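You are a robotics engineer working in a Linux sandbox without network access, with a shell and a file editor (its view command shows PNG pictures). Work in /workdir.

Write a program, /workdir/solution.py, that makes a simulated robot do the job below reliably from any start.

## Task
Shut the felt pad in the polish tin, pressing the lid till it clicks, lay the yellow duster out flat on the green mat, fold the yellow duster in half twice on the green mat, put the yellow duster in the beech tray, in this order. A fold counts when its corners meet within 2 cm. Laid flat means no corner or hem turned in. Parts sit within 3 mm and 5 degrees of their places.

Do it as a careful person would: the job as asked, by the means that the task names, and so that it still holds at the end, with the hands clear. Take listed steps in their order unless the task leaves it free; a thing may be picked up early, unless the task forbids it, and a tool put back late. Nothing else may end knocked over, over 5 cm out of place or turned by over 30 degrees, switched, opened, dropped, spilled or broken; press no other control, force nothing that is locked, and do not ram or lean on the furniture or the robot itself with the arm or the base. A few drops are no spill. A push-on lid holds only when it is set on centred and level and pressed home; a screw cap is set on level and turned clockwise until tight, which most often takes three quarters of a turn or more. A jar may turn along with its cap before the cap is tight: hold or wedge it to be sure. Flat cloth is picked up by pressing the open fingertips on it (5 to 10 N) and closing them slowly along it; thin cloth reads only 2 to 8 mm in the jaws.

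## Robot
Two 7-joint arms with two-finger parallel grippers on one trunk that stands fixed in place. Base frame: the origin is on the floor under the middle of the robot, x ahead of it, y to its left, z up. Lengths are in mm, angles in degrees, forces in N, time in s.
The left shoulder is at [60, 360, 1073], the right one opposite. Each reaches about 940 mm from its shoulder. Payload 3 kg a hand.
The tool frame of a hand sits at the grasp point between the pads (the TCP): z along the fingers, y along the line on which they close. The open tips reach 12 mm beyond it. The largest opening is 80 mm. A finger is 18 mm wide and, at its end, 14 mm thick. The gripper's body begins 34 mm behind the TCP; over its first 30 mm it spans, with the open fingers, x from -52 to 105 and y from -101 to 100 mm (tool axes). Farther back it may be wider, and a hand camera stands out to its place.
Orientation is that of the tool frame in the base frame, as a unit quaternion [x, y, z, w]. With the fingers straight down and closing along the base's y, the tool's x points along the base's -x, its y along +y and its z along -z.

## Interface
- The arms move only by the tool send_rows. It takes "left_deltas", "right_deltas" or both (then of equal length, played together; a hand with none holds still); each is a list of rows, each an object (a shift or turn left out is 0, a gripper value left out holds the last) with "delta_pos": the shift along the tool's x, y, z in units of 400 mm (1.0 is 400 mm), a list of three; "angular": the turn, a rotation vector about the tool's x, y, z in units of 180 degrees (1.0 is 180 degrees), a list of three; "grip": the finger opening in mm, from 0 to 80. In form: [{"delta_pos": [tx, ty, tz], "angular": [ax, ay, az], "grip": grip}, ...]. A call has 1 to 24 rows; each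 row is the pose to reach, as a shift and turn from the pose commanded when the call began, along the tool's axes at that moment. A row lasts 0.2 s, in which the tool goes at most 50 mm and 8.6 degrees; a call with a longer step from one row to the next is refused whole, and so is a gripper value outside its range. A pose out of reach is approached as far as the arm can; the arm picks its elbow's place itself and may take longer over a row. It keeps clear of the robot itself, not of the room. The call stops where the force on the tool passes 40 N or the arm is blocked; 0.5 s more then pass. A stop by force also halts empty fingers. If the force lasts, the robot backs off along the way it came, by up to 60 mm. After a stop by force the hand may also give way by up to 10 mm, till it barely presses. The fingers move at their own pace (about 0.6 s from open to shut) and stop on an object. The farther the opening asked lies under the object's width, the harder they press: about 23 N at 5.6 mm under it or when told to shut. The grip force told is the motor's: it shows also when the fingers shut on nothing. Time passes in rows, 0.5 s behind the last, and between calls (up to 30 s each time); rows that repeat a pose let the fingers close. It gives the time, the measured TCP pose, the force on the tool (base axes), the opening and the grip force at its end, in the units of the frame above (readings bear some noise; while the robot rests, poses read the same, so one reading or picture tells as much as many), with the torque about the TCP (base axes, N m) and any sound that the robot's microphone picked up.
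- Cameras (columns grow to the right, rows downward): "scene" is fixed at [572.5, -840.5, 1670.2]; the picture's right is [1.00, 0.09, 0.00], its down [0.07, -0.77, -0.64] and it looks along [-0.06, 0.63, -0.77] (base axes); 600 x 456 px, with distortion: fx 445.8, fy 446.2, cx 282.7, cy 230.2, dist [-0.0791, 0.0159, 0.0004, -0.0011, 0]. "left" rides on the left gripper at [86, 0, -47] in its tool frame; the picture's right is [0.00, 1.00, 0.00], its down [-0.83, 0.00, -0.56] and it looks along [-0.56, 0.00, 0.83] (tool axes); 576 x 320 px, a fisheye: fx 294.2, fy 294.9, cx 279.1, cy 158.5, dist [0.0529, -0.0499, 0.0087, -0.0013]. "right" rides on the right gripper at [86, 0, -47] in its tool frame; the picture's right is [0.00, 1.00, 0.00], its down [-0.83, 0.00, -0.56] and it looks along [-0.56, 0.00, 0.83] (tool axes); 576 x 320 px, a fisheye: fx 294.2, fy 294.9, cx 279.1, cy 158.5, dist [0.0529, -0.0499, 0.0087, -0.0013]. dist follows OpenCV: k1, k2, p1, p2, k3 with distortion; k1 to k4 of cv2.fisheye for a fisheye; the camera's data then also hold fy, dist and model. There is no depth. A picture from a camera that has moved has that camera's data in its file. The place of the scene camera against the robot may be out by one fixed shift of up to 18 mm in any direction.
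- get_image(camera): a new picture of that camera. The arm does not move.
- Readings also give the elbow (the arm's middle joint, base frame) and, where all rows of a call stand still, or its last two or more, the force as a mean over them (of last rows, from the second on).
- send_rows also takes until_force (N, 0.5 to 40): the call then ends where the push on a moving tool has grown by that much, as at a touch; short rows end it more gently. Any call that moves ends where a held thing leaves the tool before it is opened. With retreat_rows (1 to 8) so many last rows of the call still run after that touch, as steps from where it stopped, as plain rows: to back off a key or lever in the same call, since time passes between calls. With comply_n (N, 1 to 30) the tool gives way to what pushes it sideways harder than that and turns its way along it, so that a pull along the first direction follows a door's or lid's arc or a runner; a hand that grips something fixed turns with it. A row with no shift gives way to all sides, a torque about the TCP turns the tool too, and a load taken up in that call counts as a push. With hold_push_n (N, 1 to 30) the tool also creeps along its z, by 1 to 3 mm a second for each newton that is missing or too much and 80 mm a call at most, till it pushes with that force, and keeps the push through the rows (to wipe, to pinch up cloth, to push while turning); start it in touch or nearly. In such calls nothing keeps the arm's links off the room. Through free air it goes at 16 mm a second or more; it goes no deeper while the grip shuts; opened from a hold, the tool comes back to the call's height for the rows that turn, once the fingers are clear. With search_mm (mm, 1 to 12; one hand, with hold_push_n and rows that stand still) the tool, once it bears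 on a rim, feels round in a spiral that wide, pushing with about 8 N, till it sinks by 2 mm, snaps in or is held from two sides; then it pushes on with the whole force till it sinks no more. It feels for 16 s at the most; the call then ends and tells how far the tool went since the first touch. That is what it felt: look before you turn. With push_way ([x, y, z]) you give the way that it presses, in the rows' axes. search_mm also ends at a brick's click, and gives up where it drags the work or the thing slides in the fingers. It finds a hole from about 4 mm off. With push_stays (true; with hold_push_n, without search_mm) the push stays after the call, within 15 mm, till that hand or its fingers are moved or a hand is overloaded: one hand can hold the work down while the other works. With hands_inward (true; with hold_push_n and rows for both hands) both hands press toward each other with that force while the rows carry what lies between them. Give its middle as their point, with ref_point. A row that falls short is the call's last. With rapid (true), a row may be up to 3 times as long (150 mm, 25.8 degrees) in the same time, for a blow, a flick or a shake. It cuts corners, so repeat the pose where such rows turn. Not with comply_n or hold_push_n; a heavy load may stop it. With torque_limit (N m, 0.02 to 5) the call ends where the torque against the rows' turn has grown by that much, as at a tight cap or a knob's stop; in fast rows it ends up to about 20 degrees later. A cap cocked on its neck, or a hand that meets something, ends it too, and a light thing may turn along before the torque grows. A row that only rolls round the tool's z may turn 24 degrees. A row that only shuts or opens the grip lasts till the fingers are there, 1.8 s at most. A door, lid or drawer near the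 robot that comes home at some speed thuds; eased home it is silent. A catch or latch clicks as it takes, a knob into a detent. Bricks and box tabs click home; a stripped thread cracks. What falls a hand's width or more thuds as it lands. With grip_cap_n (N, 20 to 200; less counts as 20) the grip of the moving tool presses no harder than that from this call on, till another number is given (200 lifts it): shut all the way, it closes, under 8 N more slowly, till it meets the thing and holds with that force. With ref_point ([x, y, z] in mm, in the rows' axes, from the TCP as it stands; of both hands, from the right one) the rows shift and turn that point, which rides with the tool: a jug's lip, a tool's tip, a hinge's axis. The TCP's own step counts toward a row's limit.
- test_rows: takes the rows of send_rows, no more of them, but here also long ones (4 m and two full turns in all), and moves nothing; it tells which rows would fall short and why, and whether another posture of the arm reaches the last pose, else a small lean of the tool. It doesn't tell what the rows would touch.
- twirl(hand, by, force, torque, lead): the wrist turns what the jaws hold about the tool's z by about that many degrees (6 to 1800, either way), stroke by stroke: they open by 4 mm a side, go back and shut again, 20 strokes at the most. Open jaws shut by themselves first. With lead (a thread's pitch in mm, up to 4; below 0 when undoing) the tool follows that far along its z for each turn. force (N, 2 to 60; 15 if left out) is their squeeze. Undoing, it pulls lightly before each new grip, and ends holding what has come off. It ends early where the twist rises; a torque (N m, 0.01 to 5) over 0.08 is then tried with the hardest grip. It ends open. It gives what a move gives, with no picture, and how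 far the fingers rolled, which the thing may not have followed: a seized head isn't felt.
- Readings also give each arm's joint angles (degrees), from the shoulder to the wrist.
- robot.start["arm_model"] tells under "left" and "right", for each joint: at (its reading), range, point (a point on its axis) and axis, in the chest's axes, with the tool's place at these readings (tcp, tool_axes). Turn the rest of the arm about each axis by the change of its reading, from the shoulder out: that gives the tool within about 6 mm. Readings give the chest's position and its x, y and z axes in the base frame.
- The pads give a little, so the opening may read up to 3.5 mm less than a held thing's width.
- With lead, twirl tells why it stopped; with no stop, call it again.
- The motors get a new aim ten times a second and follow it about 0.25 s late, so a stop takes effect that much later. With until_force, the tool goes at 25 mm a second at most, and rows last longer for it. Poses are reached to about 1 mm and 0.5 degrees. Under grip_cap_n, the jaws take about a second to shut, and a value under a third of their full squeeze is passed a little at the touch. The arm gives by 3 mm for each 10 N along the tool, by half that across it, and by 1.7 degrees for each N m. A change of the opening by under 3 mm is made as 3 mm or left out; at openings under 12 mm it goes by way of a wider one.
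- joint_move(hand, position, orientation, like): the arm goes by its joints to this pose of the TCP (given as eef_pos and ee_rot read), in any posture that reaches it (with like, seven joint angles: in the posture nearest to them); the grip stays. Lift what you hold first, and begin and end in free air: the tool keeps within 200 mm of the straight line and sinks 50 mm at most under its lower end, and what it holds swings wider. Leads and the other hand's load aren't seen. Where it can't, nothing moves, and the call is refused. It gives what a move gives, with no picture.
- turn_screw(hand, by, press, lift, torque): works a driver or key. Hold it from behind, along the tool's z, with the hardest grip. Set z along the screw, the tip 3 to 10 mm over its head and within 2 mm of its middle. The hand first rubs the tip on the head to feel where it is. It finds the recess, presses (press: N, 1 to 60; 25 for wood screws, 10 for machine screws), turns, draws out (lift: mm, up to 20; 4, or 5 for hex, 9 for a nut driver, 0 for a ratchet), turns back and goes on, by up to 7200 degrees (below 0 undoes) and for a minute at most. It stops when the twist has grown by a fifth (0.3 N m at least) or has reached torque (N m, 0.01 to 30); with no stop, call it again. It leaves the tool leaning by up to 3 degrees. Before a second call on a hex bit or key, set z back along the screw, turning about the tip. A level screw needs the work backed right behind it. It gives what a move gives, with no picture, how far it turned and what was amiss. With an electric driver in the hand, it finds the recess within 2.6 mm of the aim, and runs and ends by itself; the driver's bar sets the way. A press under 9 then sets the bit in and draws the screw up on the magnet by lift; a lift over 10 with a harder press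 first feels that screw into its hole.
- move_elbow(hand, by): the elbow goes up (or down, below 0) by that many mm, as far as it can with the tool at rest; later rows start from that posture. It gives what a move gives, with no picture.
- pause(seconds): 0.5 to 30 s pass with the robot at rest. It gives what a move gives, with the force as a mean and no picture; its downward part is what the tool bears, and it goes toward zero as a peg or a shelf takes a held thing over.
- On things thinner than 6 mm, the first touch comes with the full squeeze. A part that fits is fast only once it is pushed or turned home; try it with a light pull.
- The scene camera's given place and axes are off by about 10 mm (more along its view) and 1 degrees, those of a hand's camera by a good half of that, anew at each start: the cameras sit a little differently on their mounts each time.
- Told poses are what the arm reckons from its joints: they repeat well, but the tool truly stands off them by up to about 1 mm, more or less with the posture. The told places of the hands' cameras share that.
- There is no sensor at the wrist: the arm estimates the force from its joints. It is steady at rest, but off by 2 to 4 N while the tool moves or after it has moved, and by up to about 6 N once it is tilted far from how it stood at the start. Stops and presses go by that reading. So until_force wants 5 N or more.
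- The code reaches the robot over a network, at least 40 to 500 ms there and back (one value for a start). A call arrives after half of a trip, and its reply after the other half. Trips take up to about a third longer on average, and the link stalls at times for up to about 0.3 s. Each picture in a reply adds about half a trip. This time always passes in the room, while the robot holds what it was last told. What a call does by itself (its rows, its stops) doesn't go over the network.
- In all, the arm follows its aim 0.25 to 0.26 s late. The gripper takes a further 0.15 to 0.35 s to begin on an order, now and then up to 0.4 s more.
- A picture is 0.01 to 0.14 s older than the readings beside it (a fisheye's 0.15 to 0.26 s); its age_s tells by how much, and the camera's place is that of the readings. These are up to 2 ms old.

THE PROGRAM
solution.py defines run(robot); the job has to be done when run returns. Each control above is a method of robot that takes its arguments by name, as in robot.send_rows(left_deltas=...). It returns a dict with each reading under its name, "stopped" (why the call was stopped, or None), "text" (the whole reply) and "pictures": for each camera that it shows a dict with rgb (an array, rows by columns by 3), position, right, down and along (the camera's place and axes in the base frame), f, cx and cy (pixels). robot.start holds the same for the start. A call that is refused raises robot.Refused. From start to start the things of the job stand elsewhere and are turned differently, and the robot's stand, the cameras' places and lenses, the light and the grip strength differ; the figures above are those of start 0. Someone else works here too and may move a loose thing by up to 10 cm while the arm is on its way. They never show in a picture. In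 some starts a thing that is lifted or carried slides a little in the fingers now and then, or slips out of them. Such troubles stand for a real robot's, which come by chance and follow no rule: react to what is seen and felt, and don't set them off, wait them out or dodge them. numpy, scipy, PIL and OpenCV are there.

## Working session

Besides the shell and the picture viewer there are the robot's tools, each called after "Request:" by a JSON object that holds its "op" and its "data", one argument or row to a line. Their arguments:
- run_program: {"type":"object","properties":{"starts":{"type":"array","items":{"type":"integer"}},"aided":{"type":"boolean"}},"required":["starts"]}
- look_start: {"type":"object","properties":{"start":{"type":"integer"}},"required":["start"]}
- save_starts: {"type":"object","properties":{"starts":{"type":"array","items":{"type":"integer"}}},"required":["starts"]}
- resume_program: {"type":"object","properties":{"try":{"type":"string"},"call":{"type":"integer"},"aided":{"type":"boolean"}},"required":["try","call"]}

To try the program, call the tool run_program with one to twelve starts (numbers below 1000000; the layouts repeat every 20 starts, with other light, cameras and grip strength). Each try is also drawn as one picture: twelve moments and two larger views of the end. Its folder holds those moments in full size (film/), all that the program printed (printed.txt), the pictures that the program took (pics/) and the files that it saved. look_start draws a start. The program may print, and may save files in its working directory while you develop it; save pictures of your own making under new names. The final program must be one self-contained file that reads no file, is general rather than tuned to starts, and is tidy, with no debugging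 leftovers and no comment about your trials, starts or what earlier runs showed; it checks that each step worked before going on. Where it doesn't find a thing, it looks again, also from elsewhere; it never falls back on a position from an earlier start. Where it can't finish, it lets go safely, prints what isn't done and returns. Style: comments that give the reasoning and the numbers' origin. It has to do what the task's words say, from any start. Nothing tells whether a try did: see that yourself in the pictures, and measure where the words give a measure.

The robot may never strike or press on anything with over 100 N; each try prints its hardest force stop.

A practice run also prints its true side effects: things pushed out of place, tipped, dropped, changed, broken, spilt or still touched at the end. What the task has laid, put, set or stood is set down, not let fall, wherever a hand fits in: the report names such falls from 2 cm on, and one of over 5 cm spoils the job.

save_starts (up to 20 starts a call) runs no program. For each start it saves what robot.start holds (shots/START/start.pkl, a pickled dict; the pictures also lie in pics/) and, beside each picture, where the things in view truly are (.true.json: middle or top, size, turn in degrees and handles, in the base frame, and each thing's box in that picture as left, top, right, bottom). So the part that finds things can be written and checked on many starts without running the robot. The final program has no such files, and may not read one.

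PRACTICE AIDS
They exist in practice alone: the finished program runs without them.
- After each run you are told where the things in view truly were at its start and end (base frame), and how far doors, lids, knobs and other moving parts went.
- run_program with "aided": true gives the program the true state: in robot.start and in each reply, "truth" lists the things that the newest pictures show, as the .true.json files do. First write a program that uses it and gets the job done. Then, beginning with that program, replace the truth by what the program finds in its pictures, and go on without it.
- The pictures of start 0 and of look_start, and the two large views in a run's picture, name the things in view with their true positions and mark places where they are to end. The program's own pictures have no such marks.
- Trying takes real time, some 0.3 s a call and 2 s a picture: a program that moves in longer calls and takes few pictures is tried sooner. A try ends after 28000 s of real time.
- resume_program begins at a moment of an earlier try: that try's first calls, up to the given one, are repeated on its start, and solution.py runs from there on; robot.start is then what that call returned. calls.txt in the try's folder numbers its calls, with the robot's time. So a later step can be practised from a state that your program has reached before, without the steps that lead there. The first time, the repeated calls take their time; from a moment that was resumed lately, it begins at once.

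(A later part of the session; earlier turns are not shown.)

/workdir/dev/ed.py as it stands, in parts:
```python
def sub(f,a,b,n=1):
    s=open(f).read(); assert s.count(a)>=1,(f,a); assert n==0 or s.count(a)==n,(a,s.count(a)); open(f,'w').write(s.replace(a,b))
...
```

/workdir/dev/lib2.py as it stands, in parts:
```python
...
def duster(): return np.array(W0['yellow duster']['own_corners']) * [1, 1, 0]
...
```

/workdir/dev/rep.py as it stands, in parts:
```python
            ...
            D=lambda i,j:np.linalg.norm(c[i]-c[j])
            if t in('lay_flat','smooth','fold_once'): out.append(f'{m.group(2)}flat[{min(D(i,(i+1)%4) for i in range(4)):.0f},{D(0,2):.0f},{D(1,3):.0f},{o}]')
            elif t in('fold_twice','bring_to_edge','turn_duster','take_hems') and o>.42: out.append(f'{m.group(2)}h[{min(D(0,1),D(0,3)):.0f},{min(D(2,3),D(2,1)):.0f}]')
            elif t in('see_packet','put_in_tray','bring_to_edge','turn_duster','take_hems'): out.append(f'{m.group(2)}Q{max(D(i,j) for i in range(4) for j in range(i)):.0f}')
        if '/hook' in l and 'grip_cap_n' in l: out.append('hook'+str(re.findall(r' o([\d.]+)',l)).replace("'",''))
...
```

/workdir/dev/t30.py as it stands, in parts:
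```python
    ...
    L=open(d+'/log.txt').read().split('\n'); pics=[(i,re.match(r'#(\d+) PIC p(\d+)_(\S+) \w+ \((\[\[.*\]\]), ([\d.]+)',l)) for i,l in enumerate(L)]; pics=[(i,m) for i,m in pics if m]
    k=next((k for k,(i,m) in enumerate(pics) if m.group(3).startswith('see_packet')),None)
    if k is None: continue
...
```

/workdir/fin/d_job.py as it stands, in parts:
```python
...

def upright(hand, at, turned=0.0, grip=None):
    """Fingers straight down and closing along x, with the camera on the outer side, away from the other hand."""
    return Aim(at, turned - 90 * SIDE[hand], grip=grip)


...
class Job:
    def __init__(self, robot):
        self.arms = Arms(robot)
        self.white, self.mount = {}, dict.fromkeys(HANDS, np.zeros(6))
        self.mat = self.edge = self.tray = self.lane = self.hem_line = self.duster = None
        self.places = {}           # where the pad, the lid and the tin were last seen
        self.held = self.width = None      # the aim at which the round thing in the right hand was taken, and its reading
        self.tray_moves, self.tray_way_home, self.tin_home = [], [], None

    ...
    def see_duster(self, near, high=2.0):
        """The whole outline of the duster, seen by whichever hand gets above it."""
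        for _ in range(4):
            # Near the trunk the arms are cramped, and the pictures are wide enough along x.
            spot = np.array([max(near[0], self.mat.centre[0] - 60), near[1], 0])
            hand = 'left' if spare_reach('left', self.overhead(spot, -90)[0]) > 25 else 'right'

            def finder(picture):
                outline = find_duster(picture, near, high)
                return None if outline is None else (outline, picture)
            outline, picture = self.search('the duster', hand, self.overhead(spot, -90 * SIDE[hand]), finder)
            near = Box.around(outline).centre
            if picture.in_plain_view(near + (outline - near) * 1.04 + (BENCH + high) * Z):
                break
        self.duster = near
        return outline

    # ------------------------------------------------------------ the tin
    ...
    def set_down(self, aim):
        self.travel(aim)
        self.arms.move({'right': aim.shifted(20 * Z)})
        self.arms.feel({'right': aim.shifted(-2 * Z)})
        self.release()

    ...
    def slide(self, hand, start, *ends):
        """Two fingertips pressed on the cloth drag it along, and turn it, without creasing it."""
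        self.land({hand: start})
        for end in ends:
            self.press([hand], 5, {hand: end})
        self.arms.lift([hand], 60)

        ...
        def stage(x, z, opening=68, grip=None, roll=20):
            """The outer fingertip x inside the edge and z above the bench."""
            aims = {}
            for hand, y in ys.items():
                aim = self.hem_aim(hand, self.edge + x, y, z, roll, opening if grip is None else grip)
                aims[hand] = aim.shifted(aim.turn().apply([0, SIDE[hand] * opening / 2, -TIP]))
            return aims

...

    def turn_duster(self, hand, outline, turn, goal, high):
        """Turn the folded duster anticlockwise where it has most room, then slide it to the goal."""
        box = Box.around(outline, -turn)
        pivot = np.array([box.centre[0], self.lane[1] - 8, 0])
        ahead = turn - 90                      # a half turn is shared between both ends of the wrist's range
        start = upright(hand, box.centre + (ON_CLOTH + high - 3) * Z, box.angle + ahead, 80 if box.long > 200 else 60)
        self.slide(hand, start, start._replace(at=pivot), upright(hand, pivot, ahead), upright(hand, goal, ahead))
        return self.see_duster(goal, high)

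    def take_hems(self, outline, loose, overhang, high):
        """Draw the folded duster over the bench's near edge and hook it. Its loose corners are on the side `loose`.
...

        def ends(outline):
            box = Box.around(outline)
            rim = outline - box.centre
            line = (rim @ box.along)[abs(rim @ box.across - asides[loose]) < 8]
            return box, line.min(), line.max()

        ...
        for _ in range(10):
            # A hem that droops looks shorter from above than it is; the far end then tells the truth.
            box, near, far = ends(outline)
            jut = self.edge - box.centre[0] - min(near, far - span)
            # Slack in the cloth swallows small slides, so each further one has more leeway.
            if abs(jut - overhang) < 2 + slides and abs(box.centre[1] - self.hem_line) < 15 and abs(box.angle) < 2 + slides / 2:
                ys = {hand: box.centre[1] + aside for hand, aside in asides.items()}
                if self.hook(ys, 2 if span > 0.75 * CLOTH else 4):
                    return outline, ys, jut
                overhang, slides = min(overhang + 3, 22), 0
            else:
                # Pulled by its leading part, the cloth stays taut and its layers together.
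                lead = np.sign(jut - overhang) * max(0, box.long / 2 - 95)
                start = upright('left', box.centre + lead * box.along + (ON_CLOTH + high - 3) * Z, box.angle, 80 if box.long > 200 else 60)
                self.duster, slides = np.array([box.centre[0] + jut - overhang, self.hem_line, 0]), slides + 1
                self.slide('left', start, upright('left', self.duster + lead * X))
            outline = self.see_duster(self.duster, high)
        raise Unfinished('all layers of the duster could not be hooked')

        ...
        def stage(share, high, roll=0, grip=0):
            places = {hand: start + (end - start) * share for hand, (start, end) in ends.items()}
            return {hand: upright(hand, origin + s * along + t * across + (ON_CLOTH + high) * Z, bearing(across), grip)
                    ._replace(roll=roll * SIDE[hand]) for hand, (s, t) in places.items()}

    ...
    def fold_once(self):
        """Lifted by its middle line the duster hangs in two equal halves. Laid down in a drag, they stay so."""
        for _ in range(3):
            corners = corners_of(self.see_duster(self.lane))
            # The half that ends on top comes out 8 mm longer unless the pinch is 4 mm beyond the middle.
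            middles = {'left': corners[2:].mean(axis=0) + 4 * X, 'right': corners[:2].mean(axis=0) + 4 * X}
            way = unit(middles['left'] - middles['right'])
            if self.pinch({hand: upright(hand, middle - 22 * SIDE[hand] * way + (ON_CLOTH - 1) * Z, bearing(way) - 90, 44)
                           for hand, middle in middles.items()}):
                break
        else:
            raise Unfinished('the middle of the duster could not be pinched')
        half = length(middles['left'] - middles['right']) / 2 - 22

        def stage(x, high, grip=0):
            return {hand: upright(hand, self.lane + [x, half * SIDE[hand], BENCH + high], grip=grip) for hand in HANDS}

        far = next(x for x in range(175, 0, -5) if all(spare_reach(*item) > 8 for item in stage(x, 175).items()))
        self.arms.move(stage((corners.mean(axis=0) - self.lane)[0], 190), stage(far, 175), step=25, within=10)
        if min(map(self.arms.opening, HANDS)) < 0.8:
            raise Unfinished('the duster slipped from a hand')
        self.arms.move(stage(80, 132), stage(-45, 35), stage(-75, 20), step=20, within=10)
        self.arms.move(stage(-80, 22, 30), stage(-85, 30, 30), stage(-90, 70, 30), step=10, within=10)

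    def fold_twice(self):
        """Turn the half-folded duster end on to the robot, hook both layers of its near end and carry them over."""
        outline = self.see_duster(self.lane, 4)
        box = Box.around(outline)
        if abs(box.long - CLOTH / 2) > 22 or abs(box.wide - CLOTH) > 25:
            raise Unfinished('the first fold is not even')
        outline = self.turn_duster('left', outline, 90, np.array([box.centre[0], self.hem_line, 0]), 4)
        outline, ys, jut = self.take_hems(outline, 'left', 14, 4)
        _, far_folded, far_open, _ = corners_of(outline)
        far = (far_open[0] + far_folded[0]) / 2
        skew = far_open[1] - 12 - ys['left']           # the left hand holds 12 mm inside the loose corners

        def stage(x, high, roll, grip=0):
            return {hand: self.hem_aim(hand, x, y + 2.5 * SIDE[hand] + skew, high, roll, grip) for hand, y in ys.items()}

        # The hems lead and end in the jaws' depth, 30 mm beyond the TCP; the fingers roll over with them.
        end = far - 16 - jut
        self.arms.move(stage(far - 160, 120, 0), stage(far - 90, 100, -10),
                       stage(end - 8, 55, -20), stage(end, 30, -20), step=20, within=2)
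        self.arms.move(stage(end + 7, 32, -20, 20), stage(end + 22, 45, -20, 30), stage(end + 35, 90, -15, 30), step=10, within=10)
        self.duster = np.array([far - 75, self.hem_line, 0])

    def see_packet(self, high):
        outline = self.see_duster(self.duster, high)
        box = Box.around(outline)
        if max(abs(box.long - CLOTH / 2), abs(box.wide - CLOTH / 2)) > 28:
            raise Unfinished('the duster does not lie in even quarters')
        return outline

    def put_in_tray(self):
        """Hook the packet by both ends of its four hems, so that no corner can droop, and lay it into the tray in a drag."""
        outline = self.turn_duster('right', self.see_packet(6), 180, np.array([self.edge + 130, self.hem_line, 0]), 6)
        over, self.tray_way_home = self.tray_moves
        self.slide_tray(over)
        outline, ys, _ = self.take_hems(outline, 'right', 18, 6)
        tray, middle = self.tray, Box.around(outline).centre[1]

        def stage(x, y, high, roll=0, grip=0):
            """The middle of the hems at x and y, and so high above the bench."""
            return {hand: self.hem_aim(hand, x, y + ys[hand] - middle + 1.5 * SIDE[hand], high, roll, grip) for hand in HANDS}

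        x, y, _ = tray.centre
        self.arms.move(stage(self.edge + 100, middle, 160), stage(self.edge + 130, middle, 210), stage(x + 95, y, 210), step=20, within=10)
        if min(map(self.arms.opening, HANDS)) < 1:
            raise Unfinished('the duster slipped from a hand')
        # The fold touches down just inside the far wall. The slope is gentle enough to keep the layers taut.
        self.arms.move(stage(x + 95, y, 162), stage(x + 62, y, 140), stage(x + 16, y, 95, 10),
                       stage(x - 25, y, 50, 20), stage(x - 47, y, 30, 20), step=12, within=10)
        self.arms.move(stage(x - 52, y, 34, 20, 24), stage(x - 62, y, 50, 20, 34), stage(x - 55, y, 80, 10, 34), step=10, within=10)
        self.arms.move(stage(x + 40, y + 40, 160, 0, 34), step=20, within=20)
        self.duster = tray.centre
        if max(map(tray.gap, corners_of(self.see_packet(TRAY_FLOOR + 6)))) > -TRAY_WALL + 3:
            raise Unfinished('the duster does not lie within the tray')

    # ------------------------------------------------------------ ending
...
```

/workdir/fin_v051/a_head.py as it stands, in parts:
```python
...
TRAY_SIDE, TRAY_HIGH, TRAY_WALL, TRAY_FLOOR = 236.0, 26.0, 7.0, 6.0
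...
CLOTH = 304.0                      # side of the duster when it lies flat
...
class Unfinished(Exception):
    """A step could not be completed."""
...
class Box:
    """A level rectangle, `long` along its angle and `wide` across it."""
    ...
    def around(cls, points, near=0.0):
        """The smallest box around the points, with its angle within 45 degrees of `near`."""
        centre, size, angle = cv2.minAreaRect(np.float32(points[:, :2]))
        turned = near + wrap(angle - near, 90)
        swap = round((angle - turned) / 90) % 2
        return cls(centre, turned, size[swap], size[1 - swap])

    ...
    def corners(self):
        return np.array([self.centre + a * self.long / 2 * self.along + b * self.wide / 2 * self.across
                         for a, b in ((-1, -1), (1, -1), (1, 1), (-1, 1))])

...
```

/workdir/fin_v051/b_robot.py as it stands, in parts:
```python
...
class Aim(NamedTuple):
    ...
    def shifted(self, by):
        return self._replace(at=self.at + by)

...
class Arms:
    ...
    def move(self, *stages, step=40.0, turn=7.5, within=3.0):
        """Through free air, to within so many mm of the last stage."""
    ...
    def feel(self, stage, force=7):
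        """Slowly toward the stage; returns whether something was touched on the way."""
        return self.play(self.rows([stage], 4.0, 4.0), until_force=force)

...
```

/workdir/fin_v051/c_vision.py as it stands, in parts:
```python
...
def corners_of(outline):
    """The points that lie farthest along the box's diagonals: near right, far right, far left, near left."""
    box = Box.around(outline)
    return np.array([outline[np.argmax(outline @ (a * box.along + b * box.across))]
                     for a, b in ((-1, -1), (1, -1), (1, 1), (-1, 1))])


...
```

```bash
cd /workdir; cat runs/0[3-5]*_start*/printed.txt | grep -E "Trying|Stopped|Could" | sed -E 's/Not done.*//; s/row [0-9]+/row N/' | cut -c1-130 | sort | uniq -c | sort -rn; grep -h "try_lid.*hold_push" runs/05[01]_start*/log.txt runs/044_start*/log.txt | cut -c1-220 | sed -E 's/\{.*\}//' | head -30; ls -d runs/0[3-5]*_start* | wc -l
```

```text
      9 Stopped: all layers of the duster could not be hooked. 
      8 Trying again: a place is out of reach.
      8 Trying again: a move was stopped (stopped in row N (right hand): the held thing left the tool; the commanded pose is now the measu
      7 Stopped: a place is out of reach. 
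      6 Trying again: the filled tin does not stay in one place.
      6 Stopped: it found no way there; nothing moved. 
      5 Trying again: the pad is out of reach.
      4 Trying again: the pad is not in the jaws.
      3 Trying again: the lid is not in the jaws.
      3 Could not tidy up: a place is out of reach.
      2 Stopped: the pad is out of reach. 
      2 Stopped: the filled tin does not stay in one place. 
      2 Stopped: the duster does not lie in even quarters. 
      2 Stopped: the board is nowhere to be seen. 
      1 Trying again: a finger landed on the lid.
      1 Stopped: the duster could not be brought to the bench's edge. 
      1 Stopped: dev stop. 
      1 Stopped: a move was stopped (stopped in row N (right hand): the force on the tool passed its limit at 40 N (the readings are from 
      1 Stopped: a move was stopped (stopped in row N (left hand): the force on the tool passed its limit at 44 N (the readings are from a
      1 Stopped: a move was stopped (stopped in row N (left hand): the force on the tool passed its limit at 42 N (the readings are from a
#91 t=115.3 shut_tin/try_lid n=10  r [829.8, -362.7, 785.7] F[-9, 0, 28] o56.5  snap
#91 t=145.3 shut_tin/try_lid n=10  r [684.2, -243.7, 785.1] F[-7, -1, 27] o58.0  sna
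#104 t=133.4 shut_tin/try_lid n=10  r [798.4, -224.0, 781.4] F[-8, -3, 29] o57.8  snap 
#90 t=106.8 shut_tin/try_lid n=10  r [671.3, -219.2, 781.6] F[-6, -1, 28] o58.2  snap
#90 t=119.4 shut_tin/try_lid n=10  r [659.1, -254.9, 782.2] F[-6, -3, 27] o57.0  snap
#90 t=108.7 shut_tin/try_lid n=10  r [582.4, -373.1, 781.4] F[-5, 2, 28] o58.1  snap 
#94 t=111.2 shut_tin/try_lid n=10  r [669.7, -340.2, 781.7] F[-3, -2, 27] o58.0  snap 
#95 t=117.1 shut_tin/try_lid n=10  r [580.9, -450.9, 785.3] F[-4, -2, 27] o57.6  snap 
#90 t=107.6 shut_tin/try_lid n=10  r [744.8, -419.8, 781.7] F[-6, 1, 27] o57.7  snap
#89 t=143.5 shut_tin/try_lid n=10  r [647.4, -214.3, 780.8] F[-6, -1, 27] o57.4  snap 
#91 t=117.7 shut_tin/try_lid n=10  r [767.0, -277.4, 785.9] F[-8, -1, 28] o57.3  snap
#93 t=121.0 shut_tin/try_lid n=10  r [764.2, -143.7, 782.1] F[-7, -2, 28] o58.3  sna
#90 t=120.2 shut_tin/try_lid n=10  r [671.1, -339.6, 775.2] F[-4, 0, 27] o58.5  snap 
#93 t=119.6 shut_tin/try_lid n=10  r [580.7, -451.1, 785.2] F[-4, 1, 30] o57.2   
#91 t=122.3 shut_tin/try_lid n=10  r [739.0, -303.3, 781.3] F[-8, -1, 27] o57.7  snap
#88 t=139.0 shut_tin/try_lid n=10  r [743.7, -420.9, 781.7] F[-6, 0, 28] o57.7   
#100 t=117.2 shut_tin/try_lid n=10  r [649.8, -213.5, 780.2] F[-2, -1, 26] o57.3  snap 
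#107 t=166.6 shut_tin/try_lid n=10  r [816.0, -53.7, 778.7] F[-6, -5, 28] o57.1  snap
#91 t=108.3 shut_tin/try_lid n=10  r [767.3, -278.6, 781.7] F[-6, -1, 28] o58.1  snap 
#123 t=168.0 shut_tin/try_lid n=10  r [764.9, -145.6, 787.5] F[-7, -2, 27] o57.0  sna
#92 t=116.3 shut_tin/try_lid n=10  r [685.5, -242.3, 781.7] F[-6, -1, 28] o58.0  snap 
#91 t=121.3 shut_tin/try_lid n=10  r [801.3, -226.6, 782.8] F[-4, -2, 26] o57.8  snap 
#106 t=140.7 shut_tin/try_lid n=10  r [819.9, -485.6, 781.3] F[-5, 4, 27] o57.2  snap 
#89 t=130.2 shut_tin/try_lid n=10  r [585.0, -373.0, 779.8] F[-8, -1, 28] o58.4  snap
131
```

```bash
cd /workdir; cat > /tmp/e.py <<'EOF'
exec(open('/workdir/dev/ed.py').read())
sub(J,'''def upright(hand, at''','''def is_even(outline, half):
    """Whether the corners of a fold meet. A side whose ends miss by 20 mm is 10 mm longer than `half`."""
    box = Box.around(outline)
    along, across = np.array([box.along, box.across]) @ (outline - box.centre).T
    return all(abs(np.ptp(along[side * across > box.wide / 2 - 30]) - half) < 10 for side in (-1, 1))


def upright(hand, at''')
sub(J,"self.mat = self.edge = self.tray = self.lane = self.hem_line = self.duster = None",
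      "self.mat = self.edge = self.tray = self.lane = self.hem_line = self.outline = None")
sub(J,"""        self.duster = near
        return outline
""","""        self.outline = outline
        return outline
""")
sub(J,"""                self.duster, slides = np.array([box.centre[0] + jut - overhang, self.hem_line, 0]), slides + 1
                self.slide('left', start, upright('left', self.duster + lead * X))
            outline = self.see_duster(self.duster, high)
""","""                place, slides = np.array([box.centre[0] + jut - overhang, self.hem_line, 0]), slides + 1
                self.slide('left', start, upright('left', place + lead * X))
            outline = self.see_duster(place, high)
""")
sub(J,"""                overhang, slides = min(overhang + 3, 22), 0
""","""                place, overhang, slides = box.centre, min(overhang + 3, 22), 0
""")
sub(J,'''    def turn_duster(self, hand, outline, turn, goal, high):
        """Turn the folded duster anticlockwise where it has most room, then slide it to the goal."""
        box = Box.around(outline, -turn)
''','''    def turn_duster(self, hand, turn, x, high):
        """Turn the folded duster anticlockwise where it has most room, then slide it to x on the line for hooking."""
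        box, goal = Box.around(self.outline, -turn), np.array([x, self.hem_line, 0])
''')
sub(J,"""        return self.see_duster(goal, high)

    def take_hems(self, outline, loose, overhang, high):""","""        self.see_duster(goal, high)

    def take_hems(self, loose, overhang, high):""")
sub(J,"""        Returns its outline, the hands' y, and how far it jutted out.\"\"\"""","""        Returns the hands' y, and how far it jutted out.\"\"\"""")
sub(J,"""        def ends(outline):
            box = Box.around(outline)
            rim = outline - box.centre
""","""        def ends():
            box = Box.around(self.outline)
            rim = self.outline - box.centre
""")
sub(J,"ends(outline)","ends()",0)
sub(J,"return outline, ys, jut","return ys, jut")
sub(J,"            outline = self.see_duster(place, high)\n","            self.see_duster(place, high)\n")
sub(J,"""stage(-90, 70, 30), step=10, within=10)
""","""stage(-90, 70, 30), step=10, within=10)
        if not is_even(self.see_duster(self.lane, 4), CLOTH / 2 + 1):
            raise Unfinished('the corners of the first fold do not meet')
""")
sub(J,"""        outline = self.see_duster(self.lane, 4)
        box = Box.around(outline)
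        if abs(box.long - CLOTH / 2) > 22 or abs(box.wide - CLOTH) > 25:
            raise Unfinished('the first fold is not even')
        outline = self.turn_duster('left', outline, 90, np.array([box.centre[0], self.hem_line, 0]), 4)
        outline, ys, jut = self.take_hems(outline, 'left', 14, 4)
        _, far_folded, far_open, _ = corners_of(outline)
        far = (far_open[0] + far_folded[0]) / 2
        skew = far_open[1] - 12 - ys['left']           # the left hand holds 12 mm inside the loose corners
""","""        self.turn_duster('left', 90, Box.around(self.outline).centre[0], 4)
        ys, jut = self.take_hems('left', 14, 4)        # a fingertip's thickness; two layers that jut out much farther droop
        _, far_folded, far_open, _ = corners_of(self.outline)
        far = (far_open[0] + far_folded[0]) / 2
        skew = far_open[1] - 10 - ys['left']           # the loose corners stand 10 mm out from the left hand's line
""")
sub(J,"""        # The hems lead and end in the jaws' depth, 30 mm beyond the TCP; the fingers roll over with them.
        end = far - 16 - jut
""","""        # The fingers roll over with the hems, which then end 17 mm beyond the TCP and as much again as they jutted out.
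        end = far - 17 - jut
""")
s=open(J).read()
a=s.index("        self.duster = np.array([far - 75"); b=s.index("    def put_in_tray(")
s=s[:a]+'''        # The outer layer's way round the others makes an even packet 5 mm longer than half the duster.
        if not is_even(self.see_duster(np.array([far - CLOTH / 4, self.hem_line, 0]), 6), CLOTH / 2 + 5):
            raise Unfinished('the corners of the second fold do not meet')

'''+s[b:]
open(J,'w').write(s)
sub(J,"""        outline = self.turn_duster('right', self.see_packet(6), 180, np.array([self.edge + 130, self.hem_line, 0]), 6)
""","""        self.turn_duster('right', 180, self.edge + 130, 6)
""")
sub(J,"""        outline, ys, _ = self.take_hems(outline, 'right', 18, 6)
        tray, middle = self.tray, Box.around(outline).centre[1]
""","""        ys, _ = self.take_hems('right', 18, 6)         # 4 mm more than before, for the shortest of the four layers
        tray, middle = self.tray, Box.around(self.outline).centre[1]
""")
sub(J,"""        self.duster = tray.centre
        if max(map(tray.gap, corners_of(self.see_packet(TRAY_FLOOR + 6)))) > -TRAY_WALL + 3:
            raise Unfinished('the duster does not lie within the tray')
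""","""        packet = Box.around(self.see_duster(tray.centre, TRAY_FLOOR + 6))
        if max(abs(packet.long - CLOTH / 2), abs(packet.wide - CLOTH / 2)) > 28 or max(map(tray.gap, packet.corners())) > 0:
            raise Unfinished('the duster does not lie folded within the tray')
""")
sub(J,"""        self.arms.move({'right': aim.shifted(20 * Z)})
        self.arms.feel({'right': aim.shifted(-2 * Z)})
""","""        self.arms.move({'right': aim.shifted(36 * Z)})         # there may be a tin hanging from a lid
        self.arms.feel({'right': aim.shifted(-2 * Z)})
""")
EOF
python /tmp/e.py; grep -n "self.duster\|see_packet" fin/d_job.py; sed -i "s/'see_packet','put_in_tray'/'see_packet','fold_twice','put_in_tray'/; s/elif t in('fold_twice','bring/elif t in('fold_once','fold_twice','bring/; s/if t in('lay_flat','smooth','fold_once'):/if t in('lay_flat','smooth','fold_once') and o>.62:/" dev/rep.py
sed -i "s/k=next((k for k,(i,m) in enumerate(pics) if m.group(3).startswith('see_packet')),None)/k=next((k for k,(i,m) in enumerate(pics) if m.group(3).startswith(('see_packet','fold_twice')) and float(m.group(5))<.4),None)/" dev/t30.py
sh dev/mk.sh fin/a_head.py fin/b_robot.py fin/c_vision.py fin/d_job.py dev/shim.py; python -c "import ast;ast.parse(open('/workdir/solution.py').read())"
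```

```text
(no output)
```

Request:
{"op": "run_program", "data": {
  "starts": [260,262,264,266,267,269,270,271,272,274,277,275],
  "aided": true
}}

```text
start 260: the program ran to its end; ended at 565 s after 317 calls; force stops 0; side effects: none; picture: runs/053_start260/film.png
truly, at the start (base frame, mm): polish tin middle [829.0, -362.0, 760.0], turned -110.0 degrees; felt pad middle [712.0, -320.0, 749.0], turned -162.0 degrees; red tin lid middle [707.0, -505.0, 748.0], turned 169.0 degrees; yellow duster middle [519.0, 265.0, 761.0], its own corners [[399.0, 204.0, 761.0], [348.0, 266.0, 761.0], [642.0, 328.0, 749.0], [691.0, 262.0, 761.0]], 37% lying open; green mat top [538.0, -50.0, 740.0], turned -90.0 degrees; beech tray top [441.0, -396.0, 746.0], turned -89.0 degrees; polished walnut board middle [527.0, 191.0, 750.0], turned -87.0 degrees; raised ash panel middle [633.0, 435.0, 808.0], turned -90.0 degrees; raised ash panel middle [563.0, 435.0, 808.0], turned -90.0 degrees; beech tray middle [441.0, -396.0, 753.0], turned -89.0 degrees; oak end rail middle [418.0, 410.0, 750.0], turned -91.0 degrees; oak double grooved rail middle [418.0, 480.0, 750.0], turned -88.0 degrees
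truly, at the end (base frame, mm): polish tin middle [833.0, -365.0, 760.0], turned -109.0 degrees; red tin lid middle [833.0, -365.0, 778.0], turned 175.0 degrees; yellow duster middle [438.0, -403.0, 751.0], its own corners [[359.0, -466.0, 751.0], [355.0, -464.0, 750.0], [355.0, -466.0, 749.0], [359.0, -465.0, 747.0]], 27% lying open; green mat top [538.0, -50.0, 740.0], turned -90.0 degrees; beech tray top [442.0, -395.0, 746.0], turned -89.0 degrees; polished walnut board middle [527.0, 191.0, 750.0], turned -87.0 degrees; raised ash panel middle [563.0, 435.0, 808.0], turned -90.0 degrees; oak end rail middle [418.0, 410.0, 750.0], turned -91.0 degrees; raised ash panel middle [633.0, 435.0, 808.0], turned -90.0 degrees; beech tray middle [442.0, -395.0, 753.0], turned -89.0 degrees; oak double grooved rail middle [418.0, 480.0, 750.0], turned -88.0 degrees
Done.

start 262: the program ran to its end; ended at 655 s after 344 calls; force stops 0; side effects: none; picture: runs/053_start262/film.png
truly, at the start (base frame, mm): polish tin middle [648.0, -237.0, 760.0], turned -177.0 degrees; felt pad middle [789.0, -361.0, 749.0], turned 129.0 degrees; red tin lid middle [789.0, -214.0, 748.0], turned 75.0 degrees; yellow duster middle [517.0, 312.0, 758.0], its own corners [[400.0, 253.0, 743.0], [348.0, 319.0, 741.0], [640.0, 371.0, 746.0], [684.0, 299.0, 744.0]], 36% lying open; green mat top [538.0, 0.0, 740.0], turned -90.0 degrees; beech tray top [462.0, -288.0, 746.0], turned -80.0 degrees; polished walnut board middle [607.0, 222.0, 750.0], turned -108.0 degrees; beech tray middle [462.0, -288.0, 753.0], turned -80.0 degrees; raised ash panel middle [633.0, 485.0, 808.0], turned -90.0 degrees; raised ash panel middle [563.0, 485.0, 808.0], turned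 -90.0 degrees
truly, at the end (base frame, mm): polish tin middle [648.0, -237.0, 760.0], turned -177.0 degrees; red tin lid middle [648.0, -237.0, 778.0], turned 76.0 degrees; yellow duster middle [465.0, -289.0, 751.0], its own corners [[402.0, -370.0, 752.0], [397.0, -367.0, 750.0], [396.0, -370.0, 749.0], [401.0, -367.0, 747.0]], 27% lying open; green mat top [538.0, 0.0, 740.0], turned -90.0 degrees; beech tray top [461.0, -290.0, 746.0], turned -80.0 degrees; polished walnut board middle [607.0, 254.0, 750.0], turned -100.0 degrees; raised ash panel middle [563.0, 485.0, 808.0], turned -90.0 degrees; oak end rail middle [418.0, 460.0, 750.0], turned -91.0 degrees; raised ash panel middle [633.0, 485.0, 808.0], turned -90.0 degrees; beech tray middle [461.0, -290.0, 753.0], turned -80.0 degrees; oak double grooved rail middle [418.0, 530.0, 750.0], turned -88.0 degrees
Done.

start 264: the program ran to its end; ended at 542 s after 346 calls; force stops 0; side effects: none; picture: runs/053_start264/film.png
truly, at the start (base frame, mm): polish tin middle [816.0, -485.0, 760.0], turned -64.0 degrees; felt pad middle [892.0, -272.0, 749.0], turned 143.0 degrees; red tin lid middle [689.0, -585.0, 748.0], turned 69.0 degrees; yellow duster middle [569.0, 218.0, 755.0], its own corners [[449.0, 163.0, 741.0], [399.0, 227.0, 741.0], [692.0, 274.0, 743.0], [737.0, 204.0, 753.0]], 38% lying open; green mat top [588.0, -100.0, 740.0], turned -90.0 degrees; beech tray top [566.0, -324.0, 746.0], turned -69.0 degrees; polished walnut board middle [705.0, 117.0, 750.0], turned -109.0 degrees; beech tray middle [566.0, -324.0, 753.0], turned -69.0 degrees; raised ash panel middle [683.0, 385.0, 808.0], turned -90.0 degrees; raised ash panel middle [613.0, 385.0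, 808.0], turned -90.0 degrees; oak end rail middle [468.0, 360.0, 750.0], turned -91.0 degrees
truly, at the end (base frame, mm): polish tin middle [819.0, -486.0, 760.0], turned -65.0 degrees; red tin lid middle [819.0, -486.0, 778.0], turned 69.0 degrees; yellow duster middle [569.0, -326.0, 751.0], its own corners [[520.0, -416.0, 753.0], [516.0, -414.0, 750.0], [520.0, -419.0, 749.0], [522.0, -418.0, 747.0]], 27% lying open; green mat top [588.0, -100.0, 740.0], turned -90.0 degrees; beech tray top [566.0, -326.0, 746.0], turned -69.0 degrees; oak end rail middle [468.0, 360.0, 750.0], turned -91.0 degrees; raised ash panel middle [613.0, 385.0, 808.0], turned -90.0 degrees; polished walnut board middle [706.0, 153.0, 750.0], turned -100.0 degrees; raised ash panel middle [683.0, 385.0, 808.0], turned -90.0 degrees; oak double grooved rail middle [468.0, 430.0, 750.0], turned -88.0 degrees; beech tray middle [566.0, -326.0, 753.0], turned -69.0 degrees; oak end rail middle [468.0, 500.0, 750.0], turned -85.0 degrees
Done.

start 266: the program ran to its end; ended at 439 s after 238 calls; force stops 1, the hardest at 40 N; side effects: none; picture: runs/053_start266/film.png
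truly, at the start (base frame, mm): polish tin middle [787.0, -346.0, 760.0], turned 105.0 degrees; felt pad middle [702.0, -525.0, 749.0], turned -6.0 degrees; red tin lid middle [544.0, -532.0, 748.0], turned 169.0 degrees; yellow duster middle [516.0, 184.0, 765.0], its own corners [[393.0, 129.0, 761.0], [346.0, 195.0, 761.0], [642.0, 242.0, 773.0], [688.0, 169.0, 761.0]], 37% lying open; green mat top [538.0, -100.0, 740.0], turned -90.0 degrees; beech tray top [520.0, -326.0, 746.0], turned -94.0 degrees; polished walnut board middle [509.0, 154.0, 750.0], turned -97.0 degrees; raised ash panel middle [563.0, 385.0, 808.0], turned -90.0 degrees; beech tray middle [520.0, -326.0, 753.0], turned -94.0 degrees; raised ash panel middle [633.0, 385.0, 808.0], turned -90.0 degrees; oak end rail middle [418.0, 360.0, 750.0], turned -91.0 degrees; oak double grooved rail middle [418.0, 430.0, 750.0], turned -88.0 degrees
truly, at the end (base frame, mm): polish tin middle [791.0, -346.0, 760.0], turned 107.0 degrees; red tin lid middle [791.0, -346.0, 778.0], turned 174.0 degrees; yellow duster middle [551.0, -132.0, 747.0], its own corners [[435.0, 35.0, 741.0], [711.0, -79.0, 741.0], [566.0, -210.0, 750.0], [423.0, -139.0, 741.0]], 53% lying open; green mat top [538.0, -100.0, 740.0], turned -90.0 degrees; beech tray top [519.0, -327.0, 746.0], turned -94.0 degrees; raised ash panel middle [563.0, 385.0, 808.0], turned -90.0 degrees; raised ash panel middle [633.0, 385.0, 808.0], turned -90.0 degrees; oak end rail middle [418.0, 360.0, 750.0], turned -91.0 degrees; polished walnut board middle [509.0, 154.0, 750.0], turned -97.0 degrees; oak double grooved rail middle [418.0, 430.0, 750.0], turned -88.0 degrees; oak end rail middle [418.0, 500.0, 750.0], turned -85.0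 degrees; beech tray middle [519.0, -327.0, 753.0], turned -94.0 degrees
Trying again: the pad is not in the jaws.
Stopped: a move was stopped (stopped in row 2 (right hand): the force on the tool passed its limit at 40 N (the readings are from after the stop); the commanded pose is now the measured one). Not done: lay the duster flat, fold it once, fold it again, put it in the tray, put back what was moved aside.

start 267: the program ran to its end; ended at 542 s after 334 calls; force stops 0; side effects: none; picture: runs/053_start267/film.png
truly, at the start (base frame, mm): polish tin middle [642.0, -272.0, 760.0], turned -67.0 degrees; felt pad middle [783.0, -170.0, 749.0], turned 77.0 degrees; red tin lid middle [829.0, -428.0, 748.0], turned -153.0 degrees; yellow duster middle [524.0, 241.0, 765.0], its own corners [[401.0, 184.0, 761.0], [354.0, 247.0, 759.0], [649.0, 301.0, 774.0], [696.0, 228.0, 761.0]], 37% lying open; green mat top [538.0, -50.0, 740.0], turned -90.0 degrees; beech tray top [449.0, -333.0, 746.0], turned -82.0 degrees; polished walnut board middle [555.0, 231.0, 750.0], turned -93.0 degrees; beech tray middle [449.0, -333.0, 753.0], turned -82.0 degrees; raised ash panel middle [563.0, 435.0, 808.0], turned -90.0 degrees; raised ash panel middle [633.0, 435.0, 808.0], turned -90.0 degrees
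truly, at the end (base frame, mm): polish tin middle [638.0, -265.0, 760.0], turned -65.0 degrees; red tin lid middle [638.0, -265.0, 778.0], turned -145.0 degrees; yellow duster middle [450.0, -334.0, 751.0], its own corners [[387.0, -416.0, 751.0], [382.0, -414.0, 750.0], [382.0, -415.0, 749.0], [383.0, -410.0, 747.0]], 27% lying open; green mat top [538.0, -50.0, 740.0], turned -90.0 degrees; beech tray top [450.0, -333.0, 746.0], turned -82.0 degrees; polished walnut board middle [555.0, 231.0, 750.0], turned -93.0 degrees; raised ash panel middle [563.0, 435.0, 808.0], turned -90.0 degrees; oak end rail middle [418.0, 410.0, 750.0], turned -91.0 degrees; raised ash panel middle [633.0, 435.0, 808.0], turned -90.0 degrees; beech tray middle [450.0, -333.0, 753.0], turned -82.0 degrees; oak double grooved rail middle [418.0, 480.0, 750.0], turned -88.0 degrees
Done.

start 269: the program ran to its end; ended at 545 s after 350 calls; force stops 0; side effects: none; picture: runs/053_start269/film.png
truly, at the start (base frame, mm): polish tin middle [825.0, -203.0, 760.0], turned 124.0 degrees; felt pad middle [877.0, -328.0, 749.0], turned 42.0 degrees; red tin lid middle [808.0, -505.0, 748.0], turned -78.0 degrees; yellow duster middle [567.0, 180.0, 759.0], its own corners [[451.0, 121.0, 741.0], [397.0, 184.0, 741.0], [690.0, 242.0, 772.0], [739.0, 171.0, 761.0]], 37% lying open; green mat top [588.0, -100.0, 740.0], turned -90.0 degrees; beech tray top [521.0, -360.0, 746.0], turned -72.0 degrees; polished walnut board middle [701.0, 149.0, 750.0], turned -95.0 degrees; raised ash panel middle [613.0, 385.0, 808.0], turned -90.0 degrees; raised ash panel middle [683.0, 385.0, 808.0], turned -90.0 degrees; beech tray middle [521.0, -360.0, 753.0], turned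 -72.0 degrees; oak end rail middle [468.0, 360.0, 750.0], turned -91.0 degrees; oak double grooved rail middle [468.0, 430.0, 750.0], turned -88.0 degrees; oak end rail middle [468.0, 500.0, 750.0], turned -85.0 degrees
truly, at the end (base frame, mm): polish tin middle [827.0, -202.0, 760.0], turned 124.0 degrees; red tin lid middle [827.0, -202.0, 778.0], turned -75.0 degrees; yellow duster middle [519.0, -358.0, 751.0], its own corners [[479.0, -452.0, 752.0], [475.0, -451.0, 750.0], [475.0, -453.0, 749.0], [474.0, -450.0, 747.0]], 27% lying open; green mat top [588.0, -100.0, 740.0], turned -90.0 degrees; beech tray top [524.0, -359.0, 746.0], turned -72.0 degrees; polished walnut board middle [701.0, 149.0, 750.0], turned -95.0 degrees; oak end rail middle [468.0, 360.0, 750.0], turned -91.0 degrees; raised ash panel middle [613.0, 385.0, 808.0], turned -90.0 degrees; beech tray middle [524.0, -359.0, 753.0], turned -72.0 degrees; raised ash panel middle [683.0, 385.0, 808.0], turned -90.0 degrees; oak double grooved rail middle [468.0, 430.0, 750.0], turned -88.0 degrees
Done.

start 270: the program ran to its end; ended at 545 s after 336 calls; force stops 0; side effects: none; picture: runs/053_start270/film.png
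truly, at the start (base frame, mm): polish tin middle [582.0, -373.0, 760.0], turned -51.0 degrees; felt pad middle [704.0, -296.0, 749.0], turned -123.0 degrees; red tin lid middle [756.0, -383.0, 748.0], turned 90.0 degrees; yellow duster middle [467.0, 292.0, 764.0], its own corners [[344.0, 233.0, 761.0], [296.0, 299.0, 759.0], [591.0, 354.0, 770.0], [639.0, 282.0, 761.0]], 37% lying open; green mat top [488.0, 0.0, 740.0], turned -90.0 degrees; beech tray top [407.0, -306.0, 746.0], turned -89.0 degrees; beech tray middle [407.0, -306.0, 753.0], turned -89.0 degrees; polished walnut board middle [490.0, 244.0, 750.0], turned -93.0 degrees; raised ash panel middle [513.0, 485.0, 808.0], turned -90.0 degrees; raised ash panel middle [583.0, 485.0, 808.0], turned -90.0 degrees
truly, at the end (base frame, mm): polish tin middle [584.0, -373.0, 760.0], turned -51.0 degrees; red tin lid middle [584.0, -373.0, 778.0], turned 91.0 degrees; yellow duster middle [410.0, -309.0, 751.0], its own corners [[334.0, -379.0, 752.0], [329.0, -376.0, 750.0], [331.0, -381.0, 748.0], [336.0, -377.0, 747.0]], 27% lying open; green mat top [488.0, 0.0, 740.0], turned -90.0 degrees; beech tray top [406.0, -308.0, 746.0], turned -89.0 degrees; polished walnut board middle [490.0, 244.0, 750.0], turned -93.0 degrees; raised ash panel middle [513.0, 485.0, 808.0], turned -90.0 degrees; beech tray middle [406.0, -308.0, 753.0], turned -89.0 degrees; raised ash panel middle [583.0, 485.0, 808.0], turned -90.0 degrees; oak end rail middle [368.0, 460.0, 750.0], turned -91.0 degrees; oak double grooved rail middle [368.0, 530.0, 750.0], turned -88.0 degrees
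Done.

start 271: the program ran to its end; ended at 495 s after 308 calls; force stops 0; side effects: none; picture: runs/053_start271/film.png
truly, at the start (base frame, mm): polish tin middle [725.0, -276.0, 760.0], turned 112.0 degrees; felt pad middle [642.0, -276.0, 749.0], turned 106.0 degrees; red tin lid middle [712.0, -372.0, 748.0], turned -146.0 degrees; yellow duster middle [521.0, 235.0, 763.0], its own corners [[398.0, 184.0, 753.0], [355.0, 250.0, 741.0], [648.0, 290.0, 773.0], [692.0, 215.0, 761.0]], 37% lying open; green mat top [538.0, -50.0, 740.0], turned -90.0 degrees; beech tray top [448.0, -391.0, 746.0], turned -90.0 degrees; polished walnut board middle [597.0, 223.0, 750.0], turned -93.0 degrees; raised ash panel middle [633.0, 435.0, 808.0], turned -90.0 degrees; raised ash panel middle [563.0, 435.0, 808.0], turned -90.0 degrees; beech tray middle [448.0, -391.0, 753.0], turned -90.0 degrees; oak end rail middle [418.0, 410.0, 750.0], turned -91.0 degrees; oak double grooved rail middle [418.0, 480.0, 750.0], turned -88.0 degrees
truly, at the end (base frame, mm): polish tin middle [728.0, -277.0, 760.0], turned 111.0 degrees; red tin lid middle [728.0, -277.0, 778.0], turned -149.0 degrees; yellow duster middle [446.0, -391.0, 751.0], its own corners [[375.0, -464.0, 761.0], [369.0, -461.0, 760.0], [369.0, -460.0, 757.0], [379.0, -442.0, 747.0]], 26% lying open; green mat top [538.0, -50.0, 740.0], turned -90.0 degrees; beech tray top [447.0, -391.0, 746.0], turned -90.0 degrees; polished walnut board middle [597.0, 223.0, 750.0], turned -93.0 degrees; raised ash panel middle [563.0, 435.0, 808.0], turned -90.0 degrees; oak end rail middle [418.0, 410.0, 750.0], turned -91.0 degrees; raised ash panel middle [633.0, 435.0, 808.0],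 turned -90.0 degrees; beech tray middle [447.0, -391.0, 753.0], turned -90.0 degrees; oak double grooved rail middle [418.0, 480.0, 750.0], turned -88.0 degrees; oak end rail middle [418.0, 550.0, 750.0], turned -85.0 degrees
Done.

start 272: the program ran to its end; ended at 506 s after 337 calls; force stops 0; side effects: none; picture: runs/053_start272/film.png
truly, at the start (base frame, mm): polish tin middle [669.0, -341.0, 760.0], turned -66.0 degrees; felt pad middle [711.0, -245.0, 749.0], turned 4.0 degrees; red tin lid middle [873.0, -263.0, 748.0], turned 30.0 degrees; yellow duster middle [575.0, 294.0, 764.0], its own corners [[454.0, 234.0, 761.0], [405.0, 297.0, 760.0], [698.0, 359.0, 764.0], [747.0, 288.0, 761.0]], 38% lying open; green mat top [588.0, 0.0, 740.0], turned -90.0 degrees; beech tray top [491.0, -263.0, 746.0], turned -92.0 degrees; polished walnut board middle [594.0, 247.0, 750.0], turned -95.0 degrees; raised ash panel middle [613.0, 485.0, 808.0], turned -90.0 degrees; raised ash panel middle [683.0, 485.0, 808.0], turned -90.0 degrees; oak end rail middle [468.0, 460.0, 750.0], turned -91.0 degrees
truly, at the end (base frame, mm): polish tin middle [669.0, -341.0, 760.0], turned -67.0 degrees; red tin lid middle [669.0, -341.0, 778.0], turned 34.0 degrees; yellow duster middle [483.0, -269.0, 752.0], its own corners [[402.0, -331.0, 751.0], [399.0, -327.0, 750.0], [398.0, -327.0, 748.0], [397.0, -325.0, 747.0]], 27% lying open; green mat top [588.0, 0.0, 740.0], turned -90.0 degrees; beech tray top [490.0, -264.0, 746.0], turned -92.0 degrees; polished walnut board middle [594.0, 247.0, 750.0], turned -95.0 degrees; oak end rail middle [468.0, 460.0, 750.0], turned -91.0 degrees; raised ash panel middle [613.0, 485.0,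 808.0], turned -90.0 degrees; beech tray middle [490.0, -264.0, 753.0], turned -92.0 degrees; raised ash panel middle [683.0, 485.0, 808.0], turned -90.0 degrees; oak double grooved rail middle [468.0, 530.0, 750.0], turned -88.0 degrees; oak end rail middle [468.0, 600.0, 750.0], turned -85.0 degrees
Done.

start 274: the program ran to its end; ended at 486 s after 321 calls; force stops 0; side effects: none; picture: runs/053_start274/film.png
truly, at the start (base frame, mm): polish tin middle [737.0, -304.0, 760.0], turned -5.0 degrees; felt pad middle [654.0, -307.0, 749.0], turned 3.0 degrees; red tin lid middle [792.0, -419.0, 748.0], turned -10.0 degrees; yellow duster middle [570.0, 238.0, 758.0], its own corners [[451.0, 179.0, 760.0], [400.0, 233.0, 741.0], [691.0, 305.0, 763.0], [742.0, 235.0, 761.0]], 36% lying open; green mat top [588.0, -50.0, 740.0], turned -90.0 degrees; beech tray top [494.0, -393.0, 746.0], turned -88.0 degrees; polished walnut board middle [652.0, 173.0, 750.0], turned -73.0 degrees; raised ash panel middle [613.0, 435.0, 808.0], turned -90.0 degrees; beech tray middle [494.0, -393.0, 753.0], turned -88.0 degrees
truly, at the end (base frame, mm): polish tin middle [739.0, -305.0, 760.0], turned -5.0 degrees; red tin lid middle [739.0, -305.0, 778.0], turned -10.0 degrees; yellow duster middle [499.0, -392.0, 751.0], its own corners [[424.0, -461.0, 752.0], [420.0, -459.0, 750.0], [421.0, -465.0, 749.0], [424.0, -460.0, 747.0]], 27% lying open; green mat top [588.0, -50.0, 740.0], turned -90.0 degrees; beech tray top [494.0, -392.0, 746.0], turned -88.0 degrees; polished walnut board middle [650.0, 205.0, 750.0], turned -81.0 degrees; oak end rail middle [468.0, 410.0, 750.0], turned -91.0 degrees; raised ash panel middle [613.0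, 435.0, 808.0], turned -90.0 degrees; beech tray middle [494.0, -392.0, 753.0], turned -88.0 degrees; raised ash panel middle [683.0, 435.0, 808.0], turned -90.0 degrees; oak double grooved rail middle [468.0, 480.0, 750.0], turned -88.0 degrees
Done.

start 277: the program ran to its end; ended at 522 s after 346 calls; force stops 0; side effects: none; picture: runs/053_start277/film.png
truly, at the start (base frame, mm): polish tin middle [813.0, -56.0, 760.0], turned 125.0 degrees; felt pad middle [731.0, -190.0, 749.0], turned -73.0 degrees; red tin lid middle [673.0, -357.0, 748.0], turned 119.0 degrees; yellow duster middle [567.0, 391.0, 764.0], its own corners [[447.0, 329.0, 761.0], [397.0, 391.0, 761.0], [690.0, 456.0, 773.0], [740.0, 387.0, 761.0]], 38% lying open; green mat top [588.0, 100.0, 740.0], turned -90.0 degrees; beech tray top [522.0, -141.0, 746.0], turned -108.0 degrees; polished walnut board middle [573.0, 358.0, 750.0], turned -75.0 degrees; beech tray middle [522.0, -141.0, 753.0], turned -108.0 degrees; raised ash panel middle [613.0, 585.0, 808.0], turned -90.0 degrees; raised ash panel middle [683.0, 585.0, 808.0], turned -90.0 degrees; oak end rail middle [468.0, 560.0, 750.0], turned -91.0 degrees
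truly, at the end (base frame, mm): polish tin middle [816.0, -56.0, 760.0], turned 120.0 degrees; red tin lid middle [816.0, -56.0, 778.0], turned 116.0 degrees; yellow duster middle [510.0, -140.0, 751.0], its own corners [[417.0, -186.0, 753.0], [414.0, -179.0, 753.0], [414.0, -177.0, 749.0], [417.0, -174.0, 747.0]], 27% lying open; green mat top [588.0, 100.0, 740.0], turned -90.0 degrees; beech tray top [521.0, -140.0, 746.0], turned -108.0 degrees; polished walnut board middle [573.0, 367.0, 750.0], turned -77.0 degrees; oak end rail middle [468.0, 560.0, 750.0], turned -91.0 degrees; raised ash panel middle [613.0, 585.0, 808.0], turned -90.0 degrees; raised ash panel middle [683.0, 585.0, 808.0], turned -90.0 degrees; beech tray middle [521.0, -140.0, 753.0], turned -108.0 degrees; oak double grooved rail middle [468.0, 630.0, 750.0], turned -88.0 degrees; oak end rail middle [468.0, 700.0, 750.0], turned -85.0 degrees
Done.

start 275: the program ran to its end; ended at 589 s after 323 calls; force stops 0; side effects: none; picture: runs/053_start275/film.png
truly, at the start (base frame, mm): polish tin middle [742.0, -420.0, 760.0], turned 54.0 degrees; felt pad middle [679.0, -532.0, 749.0], turned -67.0 degrees; red tin lid middle [745.0, -297.0, 748.0], turned -9.0 degrees; yellow duster middle [474.0, 195.0, 761.0], its own corners [[357.0, 127.0, 761.0], [303.0, 185.0, 761.0], [591.0, 265.0, 748.0], [645.0, 203.0, 760.0]], 37% lying open; green mat top [488.0, -100.0, 740.0], turned -90.0 degrees; beech tray top [456.0, -313.0, 746.0], turned -101.0 degrees; polished walnut board middle [459.0, 125.0, 750.0], turned -84.0 degrees; raised ash panel middle [513.0, 385.0, 808.0], turned -90.0 degrees
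truly, at the end (base frame, mm): polish tin middle [744.0, -420.0, 760.0], turned 55.0 degrees; red tin lid middle [744.0, -420.0, 778.0], turned -8.0 degrees; yellow duster middle [490.0, -254.0, 760.0], its own corners [[408.0, -290.0, 747.0], [412.0, -305.0, 747.0], [477.0, -274.0, 796.0], [387.0, -191.0, 766.0]], 25% lying open; green mat top [488.0, -100.0, 740.0], turned -90.0 degrees; beech tray top [457.0, -313.0, 746.0], turned -103.0 degrees; polished walnut board middle [462.0, 140.0, 750.0], turned -87.0 degrees; raised ash panel middle [513.0, 385.0, 808.0], turned -90.0 degrees; raised ash panel middle [583.0, 385.0, 808.0], turned -90.0 degrees; oak end rail middle [368.0, 360.0, 750.0], turned -91.0 degrees; beech tray middle [457.0, -313.0, 753.0], turned -103.0 degrees; oak double grooved rail middle [368.0, 430.0, 750.0], turned -88.0 degrees; oak end rail middle [368.0, 500.0, 750.0], turned -85.0 degrees
Stopped: the duster does not lie folded within the tray. Not done: put it in the tray, put back what was moved aside.
```

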